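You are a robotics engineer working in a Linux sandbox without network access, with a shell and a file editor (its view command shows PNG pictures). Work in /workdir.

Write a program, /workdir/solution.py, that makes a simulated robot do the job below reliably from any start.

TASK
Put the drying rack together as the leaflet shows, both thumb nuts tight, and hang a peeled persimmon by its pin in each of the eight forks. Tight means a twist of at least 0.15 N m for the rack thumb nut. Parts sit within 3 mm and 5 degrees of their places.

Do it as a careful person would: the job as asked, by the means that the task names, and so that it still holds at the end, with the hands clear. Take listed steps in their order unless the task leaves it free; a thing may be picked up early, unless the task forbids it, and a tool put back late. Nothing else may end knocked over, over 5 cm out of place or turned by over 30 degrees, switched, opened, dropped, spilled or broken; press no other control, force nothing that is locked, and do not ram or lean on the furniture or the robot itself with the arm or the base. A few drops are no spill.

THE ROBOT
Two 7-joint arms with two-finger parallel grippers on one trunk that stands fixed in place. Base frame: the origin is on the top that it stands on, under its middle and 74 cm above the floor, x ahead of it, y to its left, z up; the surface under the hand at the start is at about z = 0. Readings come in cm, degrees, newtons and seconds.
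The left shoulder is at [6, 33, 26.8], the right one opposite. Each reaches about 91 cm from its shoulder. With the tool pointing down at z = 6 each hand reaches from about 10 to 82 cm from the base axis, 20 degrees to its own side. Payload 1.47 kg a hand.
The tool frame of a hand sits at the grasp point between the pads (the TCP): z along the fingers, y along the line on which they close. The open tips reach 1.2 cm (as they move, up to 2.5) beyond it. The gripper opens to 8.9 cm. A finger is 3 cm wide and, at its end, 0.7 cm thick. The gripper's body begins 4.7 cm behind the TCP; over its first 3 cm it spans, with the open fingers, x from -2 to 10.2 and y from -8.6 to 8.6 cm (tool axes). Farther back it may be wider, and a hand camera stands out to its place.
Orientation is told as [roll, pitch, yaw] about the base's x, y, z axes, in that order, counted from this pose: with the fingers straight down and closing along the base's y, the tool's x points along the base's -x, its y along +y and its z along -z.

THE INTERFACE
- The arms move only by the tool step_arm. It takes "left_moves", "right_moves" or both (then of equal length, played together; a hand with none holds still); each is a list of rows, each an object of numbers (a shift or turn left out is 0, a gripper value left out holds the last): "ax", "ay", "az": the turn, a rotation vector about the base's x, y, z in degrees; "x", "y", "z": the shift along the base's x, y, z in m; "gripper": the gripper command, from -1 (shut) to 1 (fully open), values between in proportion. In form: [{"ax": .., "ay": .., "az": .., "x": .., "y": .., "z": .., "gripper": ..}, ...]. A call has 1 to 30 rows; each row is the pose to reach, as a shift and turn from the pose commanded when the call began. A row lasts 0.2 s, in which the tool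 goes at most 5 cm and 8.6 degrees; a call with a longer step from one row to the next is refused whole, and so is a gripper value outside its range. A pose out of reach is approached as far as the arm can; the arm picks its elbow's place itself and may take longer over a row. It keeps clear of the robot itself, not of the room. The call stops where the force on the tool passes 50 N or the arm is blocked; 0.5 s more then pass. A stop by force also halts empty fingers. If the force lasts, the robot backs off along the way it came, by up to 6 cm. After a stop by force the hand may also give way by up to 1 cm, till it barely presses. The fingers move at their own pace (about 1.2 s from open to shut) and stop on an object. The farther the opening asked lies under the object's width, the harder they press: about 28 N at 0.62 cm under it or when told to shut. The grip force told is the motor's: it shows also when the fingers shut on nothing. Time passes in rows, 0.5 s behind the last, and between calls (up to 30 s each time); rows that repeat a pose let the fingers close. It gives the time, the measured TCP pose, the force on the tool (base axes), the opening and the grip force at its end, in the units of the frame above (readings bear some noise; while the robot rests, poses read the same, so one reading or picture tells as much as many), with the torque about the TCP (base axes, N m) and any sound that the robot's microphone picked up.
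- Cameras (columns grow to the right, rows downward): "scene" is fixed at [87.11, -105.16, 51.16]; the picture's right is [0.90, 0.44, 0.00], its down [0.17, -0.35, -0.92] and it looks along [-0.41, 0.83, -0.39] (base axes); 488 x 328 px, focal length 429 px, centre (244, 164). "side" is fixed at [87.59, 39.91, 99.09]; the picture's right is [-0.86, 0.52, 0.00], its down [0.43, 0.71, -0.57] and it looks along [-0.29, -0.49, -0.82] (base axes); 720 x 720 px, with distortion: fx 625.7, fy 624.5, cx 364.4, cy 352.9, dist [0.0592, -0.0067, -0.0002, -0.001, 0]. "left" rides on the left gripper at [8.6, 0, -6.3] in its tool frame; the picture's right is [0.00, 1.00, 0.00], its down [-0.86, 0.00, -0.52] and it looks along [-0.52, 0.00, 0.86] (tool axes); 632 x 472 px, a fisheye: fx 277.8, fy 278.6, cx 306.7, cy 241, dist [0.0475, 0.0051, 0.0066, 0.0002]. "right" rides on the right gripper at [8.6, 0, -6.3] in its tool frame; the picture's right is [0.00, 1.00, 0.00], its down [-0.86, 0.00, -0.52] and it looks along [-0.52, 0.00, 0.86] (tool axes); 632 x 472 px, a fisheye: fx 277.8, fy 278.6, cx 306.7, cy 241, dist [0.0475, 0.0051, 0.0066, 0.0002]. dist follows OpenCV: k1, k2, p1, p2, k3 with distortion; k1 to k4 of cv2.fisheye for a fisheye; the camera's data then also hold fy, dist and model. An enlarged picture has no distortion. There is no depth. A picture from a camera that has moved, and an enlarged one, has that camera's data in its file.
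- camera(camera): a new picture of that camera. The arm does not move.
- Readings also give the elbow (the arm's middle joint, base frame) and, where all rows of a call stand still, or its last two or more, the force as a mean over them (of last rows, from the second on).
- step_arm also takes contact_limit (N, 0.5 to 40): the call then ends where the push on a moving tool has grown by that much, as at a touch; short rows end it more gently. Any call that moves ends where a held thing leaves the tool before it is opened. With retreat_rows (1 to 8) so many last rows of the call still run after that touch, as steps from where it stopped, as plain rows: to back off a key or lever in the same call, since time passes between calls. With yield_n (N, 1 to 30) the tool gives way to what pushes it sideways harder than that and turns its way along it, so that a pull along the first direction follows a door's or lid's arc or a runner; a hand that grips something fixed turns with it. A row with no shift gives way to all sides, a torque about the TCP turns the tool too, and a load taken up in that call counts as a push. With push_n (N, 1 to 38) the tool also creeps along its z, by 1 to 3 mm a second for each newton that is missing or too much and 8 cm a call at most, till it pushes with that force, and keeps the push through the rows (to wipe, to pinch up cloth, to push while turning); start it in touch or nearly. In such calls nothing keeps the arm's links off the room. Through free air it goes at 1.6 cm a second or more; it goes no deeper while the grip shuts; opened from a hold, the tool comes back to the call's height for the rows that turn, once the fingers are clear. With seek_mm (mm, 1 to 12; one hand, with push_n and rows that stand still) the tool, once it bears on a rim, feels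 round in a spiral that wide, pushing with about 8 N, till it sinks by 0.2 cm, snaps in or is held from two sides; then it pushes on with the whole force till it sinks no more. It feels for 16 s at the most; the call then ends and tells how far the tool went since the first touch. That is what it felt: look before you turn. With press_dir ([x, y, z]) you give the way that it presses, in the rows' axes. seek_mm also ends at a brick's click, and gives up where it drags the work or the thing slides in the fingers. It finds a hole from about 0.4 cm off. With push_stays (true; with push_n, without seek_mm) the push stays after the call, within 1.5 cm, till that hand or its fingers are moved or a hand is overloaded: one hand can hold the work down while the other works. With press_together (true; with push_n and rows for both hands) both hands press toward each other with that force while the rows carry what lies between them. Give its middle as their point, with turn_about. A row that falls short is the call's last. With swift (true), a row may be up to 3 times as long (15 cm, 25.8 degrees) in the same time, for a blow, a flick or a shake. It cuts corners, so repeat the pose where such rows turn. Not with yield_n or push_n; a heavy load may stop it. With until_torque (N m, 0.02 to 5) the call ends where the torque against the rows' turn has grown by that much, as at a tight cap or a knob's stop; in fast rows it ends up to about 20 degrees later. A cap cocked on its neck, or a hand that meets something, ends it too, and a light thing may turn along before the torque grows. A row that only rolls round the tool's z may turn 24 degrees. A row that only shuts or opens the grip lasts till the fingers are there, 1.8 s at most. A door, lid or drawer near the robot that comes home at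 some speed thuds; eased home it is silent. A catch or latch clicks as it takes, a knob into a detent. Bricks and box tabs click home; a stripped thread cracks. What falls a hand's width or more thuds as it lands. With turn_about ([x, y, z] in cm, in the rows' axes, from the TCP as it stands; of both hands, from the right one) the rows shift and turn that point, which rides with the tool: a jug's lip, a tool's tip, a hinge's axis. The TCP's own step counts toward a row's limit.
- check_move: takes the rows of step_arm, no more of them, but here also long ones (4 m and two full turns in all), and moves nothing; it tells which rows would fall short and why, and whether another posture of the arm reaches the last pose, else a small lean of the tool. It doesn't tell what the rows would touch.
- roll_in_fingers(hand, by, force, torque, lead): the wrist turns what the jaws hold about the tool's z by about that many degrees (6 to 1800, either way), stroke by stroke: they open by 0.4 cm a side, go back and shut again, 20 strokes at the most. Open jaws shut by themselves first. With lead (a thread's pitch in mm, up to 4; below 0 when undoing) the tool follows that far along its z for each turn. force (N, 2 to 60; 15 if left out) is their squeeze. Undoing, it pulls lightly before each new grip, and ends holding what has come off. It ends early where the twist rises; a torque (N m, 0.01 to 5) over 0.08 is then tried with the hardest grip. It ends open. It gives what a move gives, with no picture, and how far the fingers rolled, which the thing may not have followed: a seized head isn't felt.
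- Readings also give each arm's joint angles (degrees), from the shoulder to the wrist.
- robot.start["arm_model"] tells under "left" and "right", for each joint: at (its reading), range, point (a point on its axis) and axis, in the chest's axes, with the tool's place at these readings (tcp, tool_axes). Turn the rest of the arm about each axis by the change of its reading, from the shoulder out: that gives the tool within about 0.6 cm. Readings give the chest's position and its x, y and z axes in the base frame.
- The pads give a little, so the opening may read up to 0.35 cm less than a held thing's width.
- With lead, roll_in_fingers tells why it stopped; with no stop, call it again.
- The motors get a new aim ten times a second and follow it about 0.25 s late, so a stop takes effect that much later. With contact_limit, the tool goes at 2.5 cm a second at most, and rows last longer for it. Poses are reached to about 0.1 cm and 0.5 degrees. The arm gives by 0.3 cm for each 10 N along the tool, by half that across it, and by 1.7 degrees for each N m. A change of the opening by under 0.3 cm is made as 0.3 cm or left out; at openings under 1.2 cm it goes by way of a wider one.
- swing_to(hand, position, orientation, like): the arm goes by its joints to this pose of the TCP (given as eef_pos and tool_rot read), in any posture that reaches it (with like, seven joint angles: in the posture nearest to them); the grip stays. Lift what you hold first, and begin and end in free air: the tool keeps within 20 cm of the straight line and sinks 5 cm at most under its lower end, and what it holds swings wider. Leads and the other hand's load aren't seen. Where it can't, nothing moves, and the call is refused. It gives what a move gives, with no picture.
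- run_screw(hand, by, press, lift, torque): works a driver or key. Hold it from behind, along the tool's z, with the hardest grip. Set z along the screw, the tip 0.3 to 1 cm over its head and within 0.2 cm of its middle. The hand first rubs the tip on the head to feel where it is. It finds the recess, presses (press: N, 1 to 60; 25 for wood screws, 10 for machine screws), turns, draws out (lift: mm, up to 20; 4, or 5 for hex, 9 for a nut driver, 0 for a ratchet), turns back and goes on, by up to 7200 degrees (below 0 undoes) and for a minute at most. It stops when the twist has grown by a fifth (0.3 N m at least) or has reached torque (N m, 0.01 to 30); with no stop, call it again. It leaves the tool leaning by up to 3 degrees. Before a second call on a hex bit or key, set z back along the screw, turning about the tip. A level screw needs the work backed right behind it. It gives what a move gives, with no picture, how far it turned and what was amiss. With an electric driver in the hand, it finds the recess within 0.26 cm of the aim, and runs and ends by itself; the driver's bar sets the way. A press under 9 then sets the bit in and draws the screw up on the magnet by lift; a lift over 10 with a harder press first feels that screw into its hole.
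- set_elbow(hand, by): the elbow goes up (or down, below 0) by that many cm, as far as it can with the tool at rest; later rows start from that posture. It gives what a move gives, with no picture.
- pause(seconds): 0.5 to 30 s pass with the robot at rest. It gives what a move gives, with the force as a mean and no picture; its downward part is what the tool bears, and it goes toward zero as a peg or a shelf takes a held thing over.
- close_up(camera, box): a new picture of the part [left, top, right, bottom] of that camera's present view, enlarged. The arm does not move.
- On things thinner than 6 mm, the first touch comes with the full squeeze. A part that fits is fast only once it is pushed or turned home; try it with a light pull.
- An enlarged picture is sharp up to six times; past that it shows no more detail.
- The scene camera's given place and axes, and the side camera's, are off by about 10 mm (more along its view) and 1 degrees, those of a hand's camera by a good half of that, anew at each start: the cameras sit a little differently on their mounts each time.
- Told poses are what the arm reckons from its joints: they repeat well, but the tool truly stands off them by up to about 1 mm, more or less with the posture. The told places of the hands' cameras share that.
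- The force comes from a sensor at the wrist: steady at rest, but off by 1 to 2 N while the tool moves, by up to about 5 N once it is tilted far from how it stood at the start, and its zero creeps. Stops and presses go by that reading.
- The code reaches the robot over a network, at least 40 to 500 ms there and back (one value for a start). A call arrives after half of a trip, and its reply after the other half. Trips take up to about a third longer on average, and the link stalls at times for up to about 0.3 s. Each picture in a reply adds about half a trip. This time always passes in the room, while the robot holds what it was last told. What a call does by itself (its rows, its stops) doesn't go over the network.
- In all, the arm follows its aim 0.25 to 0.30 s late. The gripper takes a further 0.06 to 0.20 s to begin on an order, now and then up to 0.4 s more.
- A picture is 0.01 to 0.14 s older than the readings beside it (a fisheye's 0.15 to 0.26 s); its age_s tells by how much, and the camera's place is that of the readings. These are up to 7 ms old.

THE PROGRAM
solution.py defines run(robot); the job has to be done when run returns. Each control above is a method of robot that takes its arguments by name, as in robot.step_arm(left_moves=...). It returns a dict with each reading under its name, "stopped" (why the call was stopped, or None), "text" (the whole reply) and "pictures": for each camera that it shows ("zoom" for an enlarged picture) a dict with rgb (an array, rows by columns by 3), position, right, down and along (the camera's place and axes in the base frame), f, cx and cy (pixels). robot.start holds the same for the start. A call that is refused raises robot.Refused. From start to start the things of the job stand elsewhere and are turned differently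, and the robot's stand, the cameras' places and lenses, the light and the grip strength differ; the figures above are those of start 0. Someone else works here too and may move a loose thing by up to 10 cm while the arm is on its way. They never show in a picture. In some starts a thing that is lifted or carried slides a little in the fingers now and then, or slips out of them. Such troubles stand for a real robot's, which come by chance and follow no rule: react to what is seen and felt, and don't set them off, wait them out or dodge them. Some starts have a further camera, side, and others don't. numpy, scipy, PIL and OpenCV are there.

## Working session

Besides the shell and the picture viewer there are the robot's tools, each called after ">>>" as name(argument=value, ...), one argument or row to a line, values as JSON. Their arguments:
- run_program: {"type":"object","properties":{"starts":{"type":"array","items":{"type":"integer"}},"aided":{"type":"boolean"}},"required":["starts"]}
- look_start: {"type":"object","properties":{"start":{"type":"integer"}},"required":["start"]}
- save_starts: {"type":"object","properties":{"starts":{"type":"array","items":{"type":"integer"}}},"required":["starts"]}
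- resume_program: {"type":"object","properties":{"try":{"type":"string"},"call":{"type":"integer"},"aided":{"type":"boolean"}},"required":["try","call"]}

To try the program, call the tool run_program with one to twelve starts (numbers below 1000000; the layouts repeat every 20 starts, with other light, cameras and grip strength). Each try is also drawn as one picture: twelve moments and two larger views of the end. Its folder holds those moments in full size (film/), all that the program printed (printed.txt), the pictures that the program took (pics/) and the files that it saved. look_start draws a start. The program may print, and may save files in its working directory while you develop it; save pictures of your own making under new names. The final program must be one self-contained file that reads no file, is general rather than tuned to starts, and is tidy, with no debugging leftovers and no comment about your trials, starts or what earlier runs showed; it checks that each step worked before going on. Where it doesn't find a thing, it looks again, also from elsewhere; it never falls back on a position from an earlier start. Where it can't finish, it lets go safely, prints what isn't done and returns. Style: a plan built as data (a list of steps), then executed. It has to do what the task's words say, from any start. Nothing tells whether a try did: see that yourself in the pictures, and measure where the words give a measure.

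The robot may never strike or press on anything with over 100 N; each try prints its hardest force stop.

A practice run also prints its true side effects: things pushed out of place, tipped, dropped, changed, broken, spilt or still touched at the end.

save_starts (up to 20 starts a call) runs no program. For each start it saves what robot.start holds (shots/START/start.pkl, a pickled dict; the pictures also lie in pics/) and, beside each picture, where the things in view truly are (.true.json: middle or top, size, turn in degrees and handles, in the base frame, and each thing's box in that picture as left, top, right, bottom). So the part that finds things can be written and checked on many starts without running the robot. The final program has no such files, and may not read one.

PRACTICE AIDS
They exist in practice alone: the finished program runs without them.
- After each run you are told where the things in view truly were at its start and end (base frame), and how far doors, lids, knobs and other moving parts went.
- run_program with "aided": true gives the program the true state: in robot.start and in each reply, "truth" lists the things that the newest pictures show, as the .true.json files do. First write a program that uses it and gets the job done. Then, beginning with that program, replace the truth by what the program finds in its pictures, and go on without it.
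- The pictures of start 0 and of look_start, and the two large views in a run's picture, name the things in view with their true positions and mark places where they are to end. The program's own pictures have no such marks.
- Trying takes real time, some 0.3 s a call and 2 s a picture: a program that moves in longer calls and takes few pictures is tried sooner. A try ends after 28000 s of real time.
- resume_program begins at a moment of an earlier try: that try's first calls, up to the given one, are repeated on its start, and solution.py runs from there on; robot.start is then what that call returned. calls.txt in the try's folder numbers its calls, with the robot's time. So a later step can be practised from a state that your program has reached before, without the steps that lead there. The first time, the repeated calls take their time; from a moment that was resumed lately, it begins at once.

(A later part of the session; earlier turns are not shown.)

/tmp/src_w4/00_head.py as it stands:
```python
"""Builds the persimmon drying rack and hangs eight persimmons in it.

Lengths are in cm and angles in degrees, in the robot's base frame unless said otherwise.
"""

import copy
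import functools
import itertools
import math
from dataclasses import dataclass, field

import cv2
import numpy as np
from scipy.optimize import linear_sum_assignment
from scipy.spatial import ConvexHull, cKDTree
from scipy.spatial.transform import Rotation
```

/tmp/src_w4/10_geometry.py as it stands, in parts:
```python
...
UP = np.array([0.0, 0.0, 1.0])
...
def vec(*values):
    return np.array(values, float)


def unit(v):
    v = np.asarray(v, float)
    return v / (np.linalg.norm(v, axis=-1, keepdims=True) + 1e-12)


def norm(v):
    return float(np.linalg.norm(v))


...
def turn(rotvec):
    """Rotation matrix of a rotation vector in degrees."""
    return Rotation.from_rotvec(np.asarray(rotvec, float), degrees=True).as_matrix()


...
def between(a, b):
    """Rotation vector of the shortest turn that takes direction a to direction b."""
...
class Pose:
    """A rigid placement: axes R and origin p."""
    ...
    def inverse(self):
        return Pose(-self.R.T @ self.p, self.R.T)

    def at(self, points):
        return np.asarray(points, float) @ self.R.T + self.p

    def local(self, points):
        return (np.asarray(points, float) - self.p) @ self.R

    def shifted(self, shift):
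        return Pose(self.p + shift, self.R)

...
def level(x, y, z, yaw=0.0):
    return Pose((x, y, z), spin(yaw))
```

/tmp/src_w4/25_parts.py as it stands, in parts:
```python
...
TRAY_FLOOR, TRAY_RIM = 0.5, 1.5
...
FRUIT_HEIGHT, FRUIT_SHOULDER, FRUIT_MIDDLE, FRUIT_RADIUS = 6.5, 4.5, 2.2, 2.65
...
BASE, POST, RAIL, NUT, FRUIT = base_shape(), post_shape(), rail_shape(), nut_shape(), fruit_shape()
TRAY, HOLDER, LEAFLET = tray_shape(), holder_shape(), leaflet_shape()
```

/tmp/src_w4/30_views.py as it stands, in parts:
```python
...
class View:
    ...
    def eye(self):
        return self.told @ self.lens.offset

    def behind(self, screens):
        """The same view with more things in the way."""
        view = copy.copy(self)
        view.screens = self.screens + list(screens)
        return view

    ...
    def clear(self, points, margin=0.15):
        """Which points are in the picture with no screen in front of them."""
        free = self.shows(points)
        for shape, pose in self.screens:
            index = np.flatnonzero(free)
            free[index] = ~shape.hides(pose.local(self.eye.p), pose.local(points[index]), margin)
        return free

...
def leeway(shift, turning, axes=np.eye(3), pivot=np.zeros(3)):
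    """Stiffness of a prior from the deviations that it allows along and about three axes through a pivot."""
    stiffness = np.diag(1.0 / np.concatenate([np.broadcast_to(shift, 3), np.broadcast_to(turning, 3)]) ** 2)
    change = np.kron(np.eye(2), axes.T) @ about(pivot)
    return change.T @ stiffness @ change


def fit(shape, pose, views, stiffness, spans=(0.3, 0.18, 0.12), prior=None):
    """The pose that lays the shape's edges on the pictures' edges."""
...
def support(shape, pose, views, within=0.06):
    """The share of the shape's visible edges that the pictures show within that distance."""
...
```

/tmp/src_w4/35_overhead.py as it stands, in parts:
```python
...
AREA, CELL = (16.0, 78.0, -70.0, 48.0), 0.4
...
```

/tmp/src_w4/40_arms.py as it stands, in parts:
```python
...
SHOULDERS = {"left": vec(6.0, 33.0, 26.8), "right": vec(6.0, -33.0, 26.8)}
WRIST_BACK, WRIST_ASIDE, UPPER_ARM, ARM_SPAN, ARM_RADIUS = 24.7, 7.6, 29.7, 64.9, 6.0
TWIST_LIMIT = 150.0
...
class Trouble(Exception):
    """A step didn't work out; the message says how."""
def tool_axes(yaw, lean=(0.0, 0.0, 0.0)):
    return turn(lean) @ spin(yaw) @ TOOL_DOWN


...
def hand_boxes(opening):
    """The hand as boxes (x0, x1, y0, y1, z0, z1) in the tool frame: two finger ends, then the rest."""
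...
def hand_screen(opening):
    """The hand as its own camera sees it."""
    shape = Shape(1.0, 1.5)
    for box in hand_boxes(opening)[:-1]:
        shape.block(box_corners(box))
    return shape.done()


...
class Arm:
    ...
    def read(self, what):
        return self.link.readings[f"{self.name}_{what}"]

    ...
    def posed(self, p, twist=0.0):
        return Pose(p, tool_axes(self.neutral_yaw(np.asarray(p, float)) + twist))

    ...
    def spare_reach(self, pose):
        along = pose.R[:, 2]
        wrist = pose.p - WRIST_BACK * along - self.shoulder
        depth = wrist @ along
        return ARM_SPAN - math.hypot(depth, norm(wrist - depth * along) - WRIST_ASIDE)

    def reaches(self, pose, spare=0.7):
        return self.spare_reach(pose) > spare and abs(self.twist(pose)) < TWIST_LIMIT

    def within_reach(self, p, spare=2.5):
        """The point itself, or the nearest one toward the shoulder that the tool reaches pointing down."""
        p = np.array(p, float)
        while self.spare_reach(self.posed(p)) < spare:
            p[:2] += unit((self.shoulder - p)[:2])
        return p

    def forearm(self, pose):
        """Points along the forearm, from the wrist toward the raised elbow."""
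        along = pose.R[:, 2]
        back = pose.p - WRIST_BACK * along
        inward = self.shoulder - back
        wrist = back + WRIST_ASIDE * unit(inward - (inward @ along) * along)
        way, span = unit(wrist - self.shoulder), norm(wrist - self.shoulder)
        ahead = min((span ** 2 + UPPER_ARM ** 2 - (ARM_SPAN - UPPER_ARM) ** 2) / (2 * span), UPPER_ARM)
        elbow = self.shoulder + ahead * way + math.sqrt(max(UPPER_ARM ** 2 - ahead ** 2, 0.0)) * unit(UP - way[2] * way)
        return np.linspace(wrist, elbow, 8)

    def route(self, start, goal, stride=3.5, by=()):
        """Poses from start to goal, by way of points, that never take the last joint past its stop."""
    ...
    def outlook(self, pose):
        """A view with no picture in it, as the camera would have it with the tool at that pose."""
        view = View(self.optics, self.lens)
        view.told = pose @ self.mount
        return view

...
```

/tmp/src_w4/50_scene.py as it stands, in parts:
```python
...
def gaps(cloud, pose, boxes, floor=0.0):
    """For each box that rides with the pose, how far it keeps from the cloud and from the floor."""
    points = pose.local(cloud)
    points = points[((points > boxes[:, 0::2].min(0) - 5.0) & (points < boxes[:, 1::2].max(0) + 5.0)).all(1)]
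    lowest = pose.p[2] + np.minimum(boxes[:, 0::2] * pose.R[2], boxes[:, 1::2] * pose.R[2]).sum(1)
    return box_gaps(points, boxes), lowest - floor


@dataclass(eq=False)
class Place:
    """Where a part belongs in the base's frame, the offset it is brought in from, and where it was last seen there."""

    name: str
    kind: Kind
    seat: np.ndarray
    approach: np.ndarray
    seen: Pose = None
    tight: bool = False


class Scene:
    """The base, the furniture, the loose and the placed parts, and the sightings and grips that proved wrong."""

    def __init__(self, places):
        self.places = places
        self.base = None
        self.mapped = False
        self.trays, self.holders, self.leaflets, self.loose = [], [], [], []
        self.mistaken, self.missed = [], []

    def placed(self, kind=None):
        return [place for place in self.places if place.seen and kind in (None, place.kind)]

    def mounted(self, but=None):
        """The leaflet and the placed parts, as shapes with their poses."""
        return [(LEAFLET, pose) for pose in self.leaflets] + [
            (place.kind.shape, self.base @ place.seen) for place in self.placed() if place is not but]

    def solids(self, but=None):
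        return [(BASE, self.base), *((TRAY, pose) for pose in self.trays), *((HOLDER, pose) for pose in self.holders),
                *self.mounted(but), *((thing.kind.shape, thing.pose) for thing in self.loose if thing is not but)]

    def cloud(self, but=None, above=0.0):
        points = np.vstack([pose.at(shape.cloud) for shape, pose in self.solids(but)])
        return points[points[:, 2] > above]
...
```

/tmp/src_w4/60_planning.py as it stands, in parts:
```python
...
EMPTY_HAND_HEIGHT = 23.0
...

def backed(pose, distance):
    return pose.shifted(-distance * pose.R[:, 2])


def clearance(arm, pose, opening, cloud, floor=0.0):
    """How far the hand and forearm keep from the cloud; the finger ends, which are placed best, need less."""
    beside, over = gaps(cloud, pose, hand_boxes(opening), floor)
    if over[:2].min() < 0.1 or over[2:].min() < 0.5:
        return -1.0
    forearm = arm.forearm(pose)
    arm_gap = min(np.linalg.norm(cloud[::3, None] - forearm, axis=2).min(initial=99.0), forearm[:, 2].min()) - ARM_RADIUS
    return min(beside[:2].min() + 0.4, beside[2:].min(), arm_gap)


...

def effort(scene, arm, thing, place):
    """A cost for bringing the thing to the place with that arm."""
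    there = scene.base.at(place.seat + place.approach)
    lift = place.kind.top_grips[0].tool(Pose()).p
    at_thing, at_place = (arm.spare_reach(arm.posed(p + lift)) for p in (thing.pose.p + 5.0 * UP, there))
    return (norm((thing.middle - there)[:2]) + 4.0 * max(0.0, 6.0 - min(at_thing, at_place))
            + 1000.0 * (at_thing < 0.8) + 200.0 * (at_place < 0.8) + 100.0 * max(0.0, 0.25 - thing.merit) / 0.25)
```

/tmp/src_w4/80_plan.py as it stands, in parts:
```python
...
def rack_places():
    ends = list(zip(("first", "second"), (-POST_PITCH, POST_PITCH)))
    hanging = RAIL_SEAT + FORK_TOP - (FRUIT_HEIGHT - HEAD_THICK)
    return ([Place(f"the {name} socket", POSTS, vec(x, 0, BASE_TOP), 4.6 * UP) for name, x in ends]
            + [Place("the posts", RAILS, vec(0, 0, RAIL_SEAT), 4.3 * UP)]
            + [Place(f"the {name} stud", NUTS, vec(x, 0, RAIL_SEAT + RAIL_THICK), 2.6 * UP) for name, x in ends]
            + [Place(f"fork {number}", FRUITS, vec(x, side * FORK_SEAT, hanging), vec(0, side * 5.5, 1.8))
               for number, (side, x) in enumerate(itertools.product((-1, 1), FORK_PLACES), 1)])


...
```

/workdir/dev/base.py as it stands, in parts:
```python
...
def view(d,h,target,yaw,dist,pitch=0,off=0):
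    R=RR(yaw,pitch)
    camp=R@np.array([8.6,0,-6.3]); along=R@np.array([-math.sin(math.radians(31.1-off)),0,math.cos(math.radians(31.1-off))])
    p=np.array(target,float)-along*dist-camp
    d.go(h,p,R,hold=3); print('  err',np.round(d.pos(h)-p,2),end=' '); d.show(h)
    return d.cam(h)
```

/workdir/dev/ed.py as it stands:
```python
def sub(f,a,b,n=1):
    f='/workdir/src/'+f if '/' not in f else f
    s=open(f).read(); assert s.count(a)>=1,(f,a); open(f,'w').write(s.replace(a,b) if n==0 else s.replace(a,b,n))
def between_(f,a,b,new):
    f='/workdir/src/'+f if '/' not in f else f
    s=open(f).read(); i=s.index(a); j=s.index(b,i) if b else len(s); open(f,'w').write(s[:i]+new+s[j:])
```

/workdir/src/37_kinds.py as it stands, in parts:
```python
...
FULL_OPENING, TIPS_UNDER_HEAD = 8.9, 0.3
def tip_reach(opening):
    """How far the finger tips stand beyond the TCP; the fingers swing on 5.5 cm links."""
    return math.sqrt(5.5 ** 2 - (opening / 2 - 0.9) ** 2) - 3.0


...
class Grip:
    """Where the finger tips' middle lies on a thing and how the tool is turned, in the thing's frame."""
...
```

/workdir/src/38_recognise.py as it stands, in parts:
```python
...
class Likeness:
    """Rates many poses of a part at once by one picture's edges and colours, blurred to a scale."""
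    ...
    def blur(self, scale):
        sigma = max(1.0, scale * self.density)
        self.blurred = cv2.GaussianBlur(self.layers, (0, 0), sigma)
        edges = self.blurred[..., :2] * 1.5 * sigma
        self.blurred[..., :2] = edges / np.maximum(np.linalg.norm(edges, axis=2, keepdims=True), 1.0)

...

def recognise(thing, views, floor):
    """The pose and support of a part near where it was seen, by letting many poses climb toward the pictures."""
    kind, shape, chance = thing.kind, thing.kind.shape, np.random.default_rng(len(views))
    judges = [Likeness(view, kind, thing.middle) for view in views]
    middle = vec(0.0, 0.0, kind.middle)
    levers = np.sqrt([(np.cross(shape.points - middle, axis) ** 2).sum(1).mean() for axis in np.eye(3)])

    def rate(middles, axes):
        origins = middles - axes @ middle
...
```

View /tmp/v/a.png

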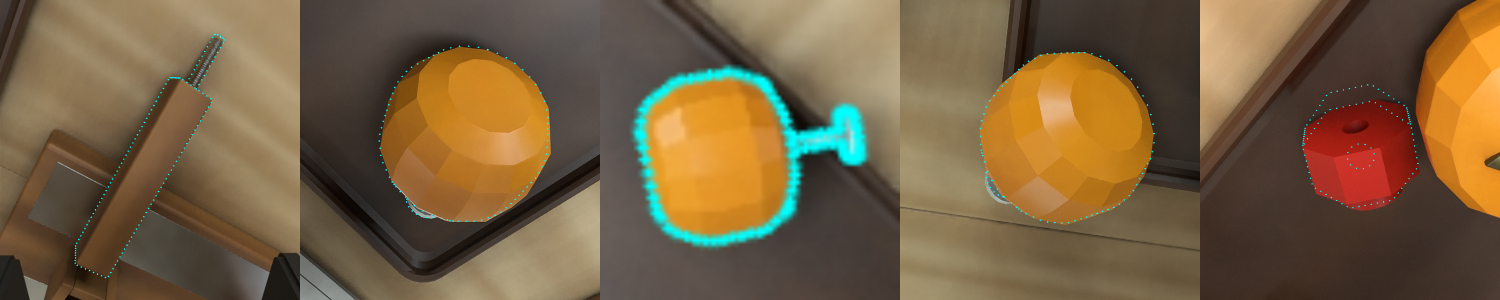

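```bash
cd /workdir; python3 - <<'E'
exec(open('/workdir/dev/ed.py').read())
between_('38_recognise.py','def recognise(',None,'''def fittest(scores, axes, count):
    """The indices of the best poses, of which no more than a twelfth point the same way."""
    kept, crowds = [], collections.Counter()
    for i in np.argsort(-scores):
        way = tuple(np.rint(2.5 * axes[i, :, 2]))
        crowds[way] += 1
        if crowds[way] <= count / 12:
            kept.append(i)
    return kept[:count]


def recognise(thing, views, floor):
    """The pose and support of a part near where it was seen, by letting many poses climb toward the pictures."""
    kind, shape, chance = thing.kind, thing.kind.shape, np.random.default_rng(0)
    judges = [Likeness(view, kind, thing.middle) for view in views]
    middle = vec(0.0, 0.0, kind.middle)
    levers = np.sqrt([(np.cross(shape.points - middle, axis) ** 2).sum(1).mean() for axis in np.eye(3)])

    def rate(middles, axes):
        origins = middles - axes @ middle
        sunk = floor - 0.3 - (origins[:, 2] + (axes[:, 2] @ shape.points[::9].T).min(1))
        return sum(judge.rate(origins, axes) for judge in judges) / len(judges) - 0.3 * np.maximum(sunk, 0.0)

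    likely = chance.choice([guess.R for guess in [thing.pose, *thing.guesses]], 800) @ turn(chance.normal(0, 20 / levers ** 0.5, (800, 3)))
    axes = np.concatenate([likely, Rotation.from_quat(chance.normal(size=(800, 4))).as_matrix()])
    middles = thing.middle + chance.normal(0, [1.0, 1.0, 1.3], (len(axes), 3))
    for scale, rounds, count in ((0.9, 8, 900), (0.6, 10, 450), (0.4, 14, 240), (0.25, 20, 120), (0.15, 25, 60), (0.09, 25, 12)):
        for judge in judges:
            judge.blur(scale * min(1.0, levers.mean() / 2.5))
        scores = rate(middles, axes)
        for _ in range(rounds):
            steps = chance.normal(size=(len(axes), 6)) * scale * chance.choice([0.15, 0.4, 1.0], (len(axes), 1))
            trial = middles + steps[:, :3], axes @ turn(np.degrees(1.5 * steps[:, 3:] / levers))
            rated = rate(*trial)
            better = rated > scores
            middles[better], axes[better], scores[better] = trial[0][better], trial[1][better], rated[better]
        kept = fittest(scores, axes, count)
        middles, axes = middles[kept], axes[kept]
    fits = [fit(shape, Pose(p - R @ middle, R), views, leeway(0.5, 6.0)) for p, R in zip(middles[:6], axes)]
    return max(((pose, support(shape, pose, views)) for pose in fits), key=lambda pair: pair[1])


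''')
sub('00_head.py','import copy\nimport functools\n','import collections\nimport copy\nimport functools\nimport heapq\n')

sub('40_arms.py','''    def forearm(self, pose):''','''    def eased(self, pose, most=30.0):
        """The pose, leaning outward about the finger tips by as much as the arm needs to reach it."""
        axis, tips = np.cross(unit((pose.p - self.shoulder) * [1, 1, 0]), UP), vec(0.0, 0.0, tip_reach(0.0))
        for lean in np.arange(most + 0.5):
            leaning = Pose(pose.at(tips), turn(lean * axis) @ pose.R) @ Pose(-tips)
            if self.spare_reach(leaning) > 0.75:
                break
        return leaning

    def forearm(self, pose):''')
sub('50_scene.py','''    approach: np.ndarray
''','''    approach: np.ndarray
    lean: float = 0.0
''')
sub('50_scene.py','''the offset it is brought in from, and where it was last seen there."""''','''the offset and greatest lean it is brought in with, and where it was seen."""''')
sub('80_plan.py','vec(0, side * 5.5, 1.8))','vec(0, side * 5.5, 1.8), 8.0)')

between_('60_planning.py','@dataclass\nclass Hold','def backed','''@dataclass(eq=False)
class Grasp:
    """An arm's way to take a thing: the grip, the opening to come with, and how far off to start."""

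    arm: Arm
    thing: Thing
    grip: Grip
    opening: float
    standoff: float
    cost: float

    @property
    def tool(self):
        return self.grip.tool(self.thing.pose)


@dataclass
class Hold:
    """A part in a hand: the grip it was taken with, its pose in the tool frame, and where it lay."""

    arm: Arm
    kind: Kind
    grip: Grip
    pose: Pose
    origin: Pose

    def tool(self, pose):
        """The tool pose that brings the part to that pose."""
        return pose @ self.pose.inverse()

    @property
    def now(self):
        return self.arm.pose @ self.pose


''')
between_('60_planning.py','def clearance(','def effort(','''def clears_floor(pose, opening, floor):
    over = gaps(np.zeros((0, 3)), pose, hand_boxes(opening), floor)[1]
    return over[:2].min() > 0.1 and over[2:].min() > 0.5


def clearance(arm, pose, opening, cloud, floor=0.0):
    """How far the hand and forearm keep from the cloud; the finger ends, which are placed best, need less."""
    if not clears_floor(pose, opening, floor):
        return -1.0
    beside, forearm = gaps(cloud, pose, hand_boxes(opening))[0], arm.forearm(pose)
    arm_gap = min(np.linalg.norm(cloud[::3, None] - forearm, axis=2).min(initial=99.0), forearm[:, 2].min()) - ARM_RADIUS
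    return min(beside[:2].min() + 0.4, beside[2:].min(), arm_gap)


def strain(arm, pose):
    """A cost for poses near the ends of the arm's range, and for those that lean far."""
    lean = math.degrees(math.acos(min(1.0, -pose.R[2, 2])))
    return (abs(arm.twist(pose)) / TWIST_LIMIT) ** 2 + 0.1 * max(0.0, 5.0 - arm.spare_reach(pose)) + (lean / 55.0) ** 3


def attitudes(kind, held):
    """The ways of resting, with their costs, in which a part held that way can be set on a bare floor."""
    for landing, cost in kind.landings:
        for roll in range(0, 360, max(kind.period, 30)) if landing.tilt > 1.0 else [0]:
            rest = landing @ level(0, 0, 0, roll)
            tool = rest @ held.inverse()
            if tool.R[2, 2] < -0.45 and abs(tool.R[2, 1]) < 0.3 and clears_floor(tool.shifted(0.1 * UP), 4.5, 0.0):
                yield rest, cost


def odd_grips(thing, floor):
    """Grips from all sides on a part as it lies; those cost less with which it can be stood up."""
    for handle in thing.kind.handles:
        across = thing.pose.R @ handle.across
        if abs(across[2]) > 0.75:
            continue
        for lean, side, shift, depth in itertools.product(range(-75, 76, 15), (1, -1), (0.0, -0.75, 0.75), handle.depths):
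            along = turn(lean * across) @ unit(across[2] * across - UP)
            axes = np.stack([np.cross(side * across, along), side * across, along], 1)
            tips = Pose(thing.pose.at(handle.point) + axes @ [shift, 0.0, depth], axes)
            sunk = floor + 0.22 - tips.p[2] + 1.5 * abs(axes[2, 0]) + (handle.width / 2 + 1.3) * abs(across[2])
            if sunk < 0.2 and along[2] < -0.24:
                grip = Grip(handle, thing.pose.inverse() @ tips.shifted(max(sunk, 0.0) * UP))
                rests = [0.0] if handle.swings else (cost for _, cost in attitudes(thing.kind, grip.tool(Pose()).inverse()))
                grip.cost = handle.cost + 0.5 * abs(shift) + handle.depths[0] - depth + 2.0 * abs(across[2]) + next(iter(rests), 8.0)
                yield grip


def grasps(scene, arm, thing, grips):
    """The grasps with which the arm can come at the thing freely, best first."""
    floor, own = scene.floor(thing.middle), thing.cloud
    cloud = scene.cloud(thing, floor + 0.25)
    queue, order = [], itertools.count()
    for grip in grips:
        pose = grip.tool(thing.pose)
        if arm.reaches(pose):
            misses = sum(norm(pose.p - other.p) < 1.5 and (np.abs(np.diag(pose.R.T @ other.R)) > 0.95).all() for other in scene.missed)
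            standoff = 1.2 + max(0.0, tip_reach(grip.width) - pose.local(own)[:, 2].min())
            for spare, cost in ((2.0, 0.0), (1.0, 0.6)):
                grasp = Grasp(arm, thing, grip, grip.width + spare, standoff, cost + grip.cost + 1.5 * misses + strain(arm, pose))
                heapq.heappush(queue, (grasp.cost, next(order), grasp, False))

    def room(grasp):
        pose, least = grasp.tool, 1.5
        if not arm.reaches(backed(pose, grasp.standoff)) or gaps(own, pose, hand_boxes(grasp.grip.width + 0.5))[0].min() < 0.12:
            return 0.0
        for share, opening in ((0.0, grasp.opening), (0.0, grasp.grip.width), (0.5, grasp.opening), (1.0, grasp.opening)):
            if least > 0.55:
                least = min(least, clearance(arm, backed(pose, share * grasp.standoff), opening, cloud, floor))
        return least

    while queue:
        _, _, grasp, checked = heapq.heappop(queue)
        if checked:
            yield grasp
        elif (free := room(grasp)) > 0.55:
            grasp.cost += 2.0 * (1.5 - free)
            heapq.heappush(queue, (grasp.cost, next(order), grasp, True))


def vantage(scene, arm, shape, pose, but, height, earlier=()):
    """A tool pose, that high over a thing or higher, with a free view of it from another side than the earlier views."""
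    points = pose.at(shape.cloud[::5])
    middle, cloud, screens = points.mean(0), scene.cloud(None, 3.0), scene.screens(pose.p, but)
    options = []
    for rise, twist, aside in itertools.product((0.0, 4.0, 8.0, 14.0), range(-120, 121, 40), (0.0, 6.0, 12.0)):
        over = arm.posed([*middle[:2], points[:, 2].max() + height + rise], twist)
        tool = arm.posed(arm.within_reach(over.at([aside, 0.0, 0.0])), twist)
        sight = unit((tool @ arm.mount).p - middle)
        alike = sum(max(0.0, 1.0 - norm(between(sight, unit(view.eye.p - middle))) / 50.0) for view in earlier)
        options.append((0.1 * (rise + aside) + 0.3 * strain(arm, tool) + 3.0 * alike, tool))
    best = (np.inf, None)
    for cost, tool in sorted(options, key=lambda option: option[0]):
        if cost < best[0] and clearance(arm, tool, FULL_OPENING, cloud) > 2.5:
            shown = arm.outlook(tool).behind(screens + [(hand_screen(FULL_OPENING), tool)]).clear(points).mean()
            best = min(best, (cost + 4.0 * (1.0 - shown), tool), key=lambda option: option[0])
    if best[1] is None:
        raise Trouble("there is no room to look from")
    return best[1]


def way_to(scene, arm, goal, hold=None):
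    """Poses that lead out, up, across, down and in to the goal; a part is carried no higher than it has to be."""
    cloud = scene.cloud(None, 1.6)

    def room(pose, floor):
        hand = clearance(arm, pose, arm.opening, cloud) - 0.8
        return min([hand, *(gap.min() for gap in gaps(cloud, pose @ hold.pose, hold.kind.shape.boxes, floor))]) if hold else hand

    def drawn_out(pose):
        """The pose, or one behind it, from which a leaning hand rises past what hangs over it."""
        back = -pose.R[:, 2]
        shifts = [0.0 * back] + [d * way for d in (3, 6, 9, 12) for way in (back, unit(back * [1, 1, 0])) if back[2] < 0.95]
        return pose.shifted(max(shifts, key=lambda shift: min(0.6, *(
            room(pose.shifted(step), -9.0) for step in (shift / 2, *(shift + z * UP for z in range(0, 18, 3))))) - 0.01 * norm(shift)))

    def raised(pose, z):
        high = arm.eased(Pose([*pose.p[:2], max(z, pose.p[2])], pose.R), 20.0)
        while arm.spare_reach(high) < 0.7:
            high = high.shifted(0.5 * unit((arm.shoulder - high.p) * [1, 1, 0]))
        return high

    start, end = drawn_out(arm.aim), drawn_out(goal)
    corners = [scene.base.at([21.0 * x, 13.0 * y, 0.0]) for x, y in ((1, 1), (1, -1), (-1, -1), (-1, 1))]
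    detours = [[]] + ([[corners[(i + k * turn_) % 4] for k in range(count)] for i in range(4)
                       for count, turn_ in ((1, 1), (2, 1), (2, -1))] if hold else [])
    lowest = max(start.p[2], end.p[2]) if hold else max(min(start.p[2], end.p[2]), EMPTY_HAND_HEIGHT)
    options = []
    for rise, detour in itertools.product(np.arange(0.0, 30.0, 1.5), detours):
        points = [start.p, *detour, end.p]
        options.append((sum(norm((b - a)[:2]) for a, b in zip(points, points[1:])) + 12.0 * rise, lowest + rise, detour))
    for _, z, detour in sorted(options, key=lambda option: option[0]):
        first, last = raised(start, z), raised(end, z)
        across = arm.route(first, last, by=[arm.within_reach([*p[:2], z], 1.0) for p in detour])
        if all(arm.reaches(pose, 0.3) and room(pose, FRUIT_HEIGHT + TRAY_FLOOR) > 1.2 for pose in across[::-1]):
            return (arm.route(arm.aim, start, 2.5)[:-1] + [start] + arm.route(start, first, 2.5) + across
                    + arm.route(last, end, 2.5) + arm.route(end, goal, 2.5))
    raise Trouble(f"there is no free way for the {arm.name} hand")


def free_spots(scene, radius):
    """Level spots between the trays and in them with nothing within radius, each with its room, the roomiest first."""
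    outline = ConvexHull(np.vstack([pose.at(shape.cloud)[:, :2] for shape, pose in scene.solids() if shape in (TRAY, BASE)]))
    cloud = np.vstack([scene.cloud(None, TRAY_FLOOR + 0.1), *scene.vacated])[:, :2]
    grid = np.array(list(itertools.product(np.arange(*AREA[:2], 2.0), np.arange(*AREA[2:], 2.0))))
    grid = grid[(grid @ outline.equations[:, :2].T + outline.equations[:, 2]).max(1) < -2.0]
    room, _ = cKDTree(cloud).query(grid)
    spots = []
    for i in np.argsort(-room):
        if room[i] > radius and all(norm(grid[i] - other[:2]) > 3.5 for other, _ in spots):
            spots.append((vec(*grid[i], scene.floor(vec(*grid[i], 0.0))), room[i]))
    return spots[:20]


def landings(scene, arm, kind, held):
    """Poses on free spots, near to both arms if possible, at which a part held that way can be set down, best first."""
    spots, options = free_spots(scene, 2.5), []
    for rest, cost in attitudes(kind, held):
        radius = np.linalg.norm(rest.at(kind.shape.cloud)[:, :2], axis=1).max() + 1.2
        for (spot, room), yaw in itertools.product(spots, range(0, 360, 30)):
            pose = level(*spot, yaw) @ rest
            tool = pose @ held.inverse()
            if room > radius and arm.reaches(tool, 2.0):
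                far = max(norm((spot - shoulder)[:2]) for shoulder in SHOULDERS.values())
                outward = tool.R[:, 2] @ unit((spot - arm.shoulder) * [1, 1, 0])
                options.append((cost + strain(arm, tool) + 0.3 * max(0.0, far - 66.0) - 0.3 * min(room - radius, 4.0) - outward, pose, tool))
    for _, pose, tool in sorted(options, key=lambda option: option[0]):
        floor = scene.floor(pose.p)
        cloud = scene.cloud(None, floor + 0.25)
        if all(clearance(arm, backed(tool, d).shifted(0.15 * UP), 4.5, cloud, floor) > 1.0 for d in (0.0, 5.0)):
            yield pose


def seats(scene, arm, place, held):
    """The ways, in the base's frame, in which the arm can seat a part held that way, best first."""
    cloud, options = scene.cloud(None, 3.0), []
    for tool_yaw in place.kind.tool_yaws:
        yaw = Pose(R=tool_axes(tool_yaw) @ held.R).yaw
        seat = level(*place.seat, round(yaw / place.kind.period) * place.kind.period)
        halfway, outside = (scene.base @ seat.shifted(share * place.approach) @ held.inverse() for share in (0.5, 1.0))
        tool = arm.eased(outside, 2.0 * place.lean)
        if arm.reaches(tool) and arm.reaches(arm.eased(halfway, place.lean)) and clearance(arm, tool, 4.0, cloud) > 1.0:
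            facing = tool.R[:, 0] @ scene.base.R @ unit(place.approach)
            options.append((strain(arm, tool) + 0.4 * facing, seat))
    return [seat for _, seat in sorted(options, key=lambda option: option[0])]


''')
E
sed -n '/^def effort/,$p' src/60_planning.py
```

```text
def effort(scene, arm, thing, place):
    """A cost for bringing the thing to the place with that arm."""
    there = scene.base.at(place.seat + place.approach)
    lift = place.kind.top_grips[0].tool(Pose()).p
    at_thing, at_place = (arm.spare_reach(arm.posed(p + lift)) for p in (thing.pose.p + 5.0 * UP, there))
    return (norm((thing.middle - there)[:2]) + 4.0 * max(0.0, 6.0 - min(at_thing, at_place))
            + 1000.0 * (at_thing < 0.8) + 200.0 * (at_place < 0.8) + 100.0 * max(0.0, 0.25 - thing.merit) / 0.25)
```

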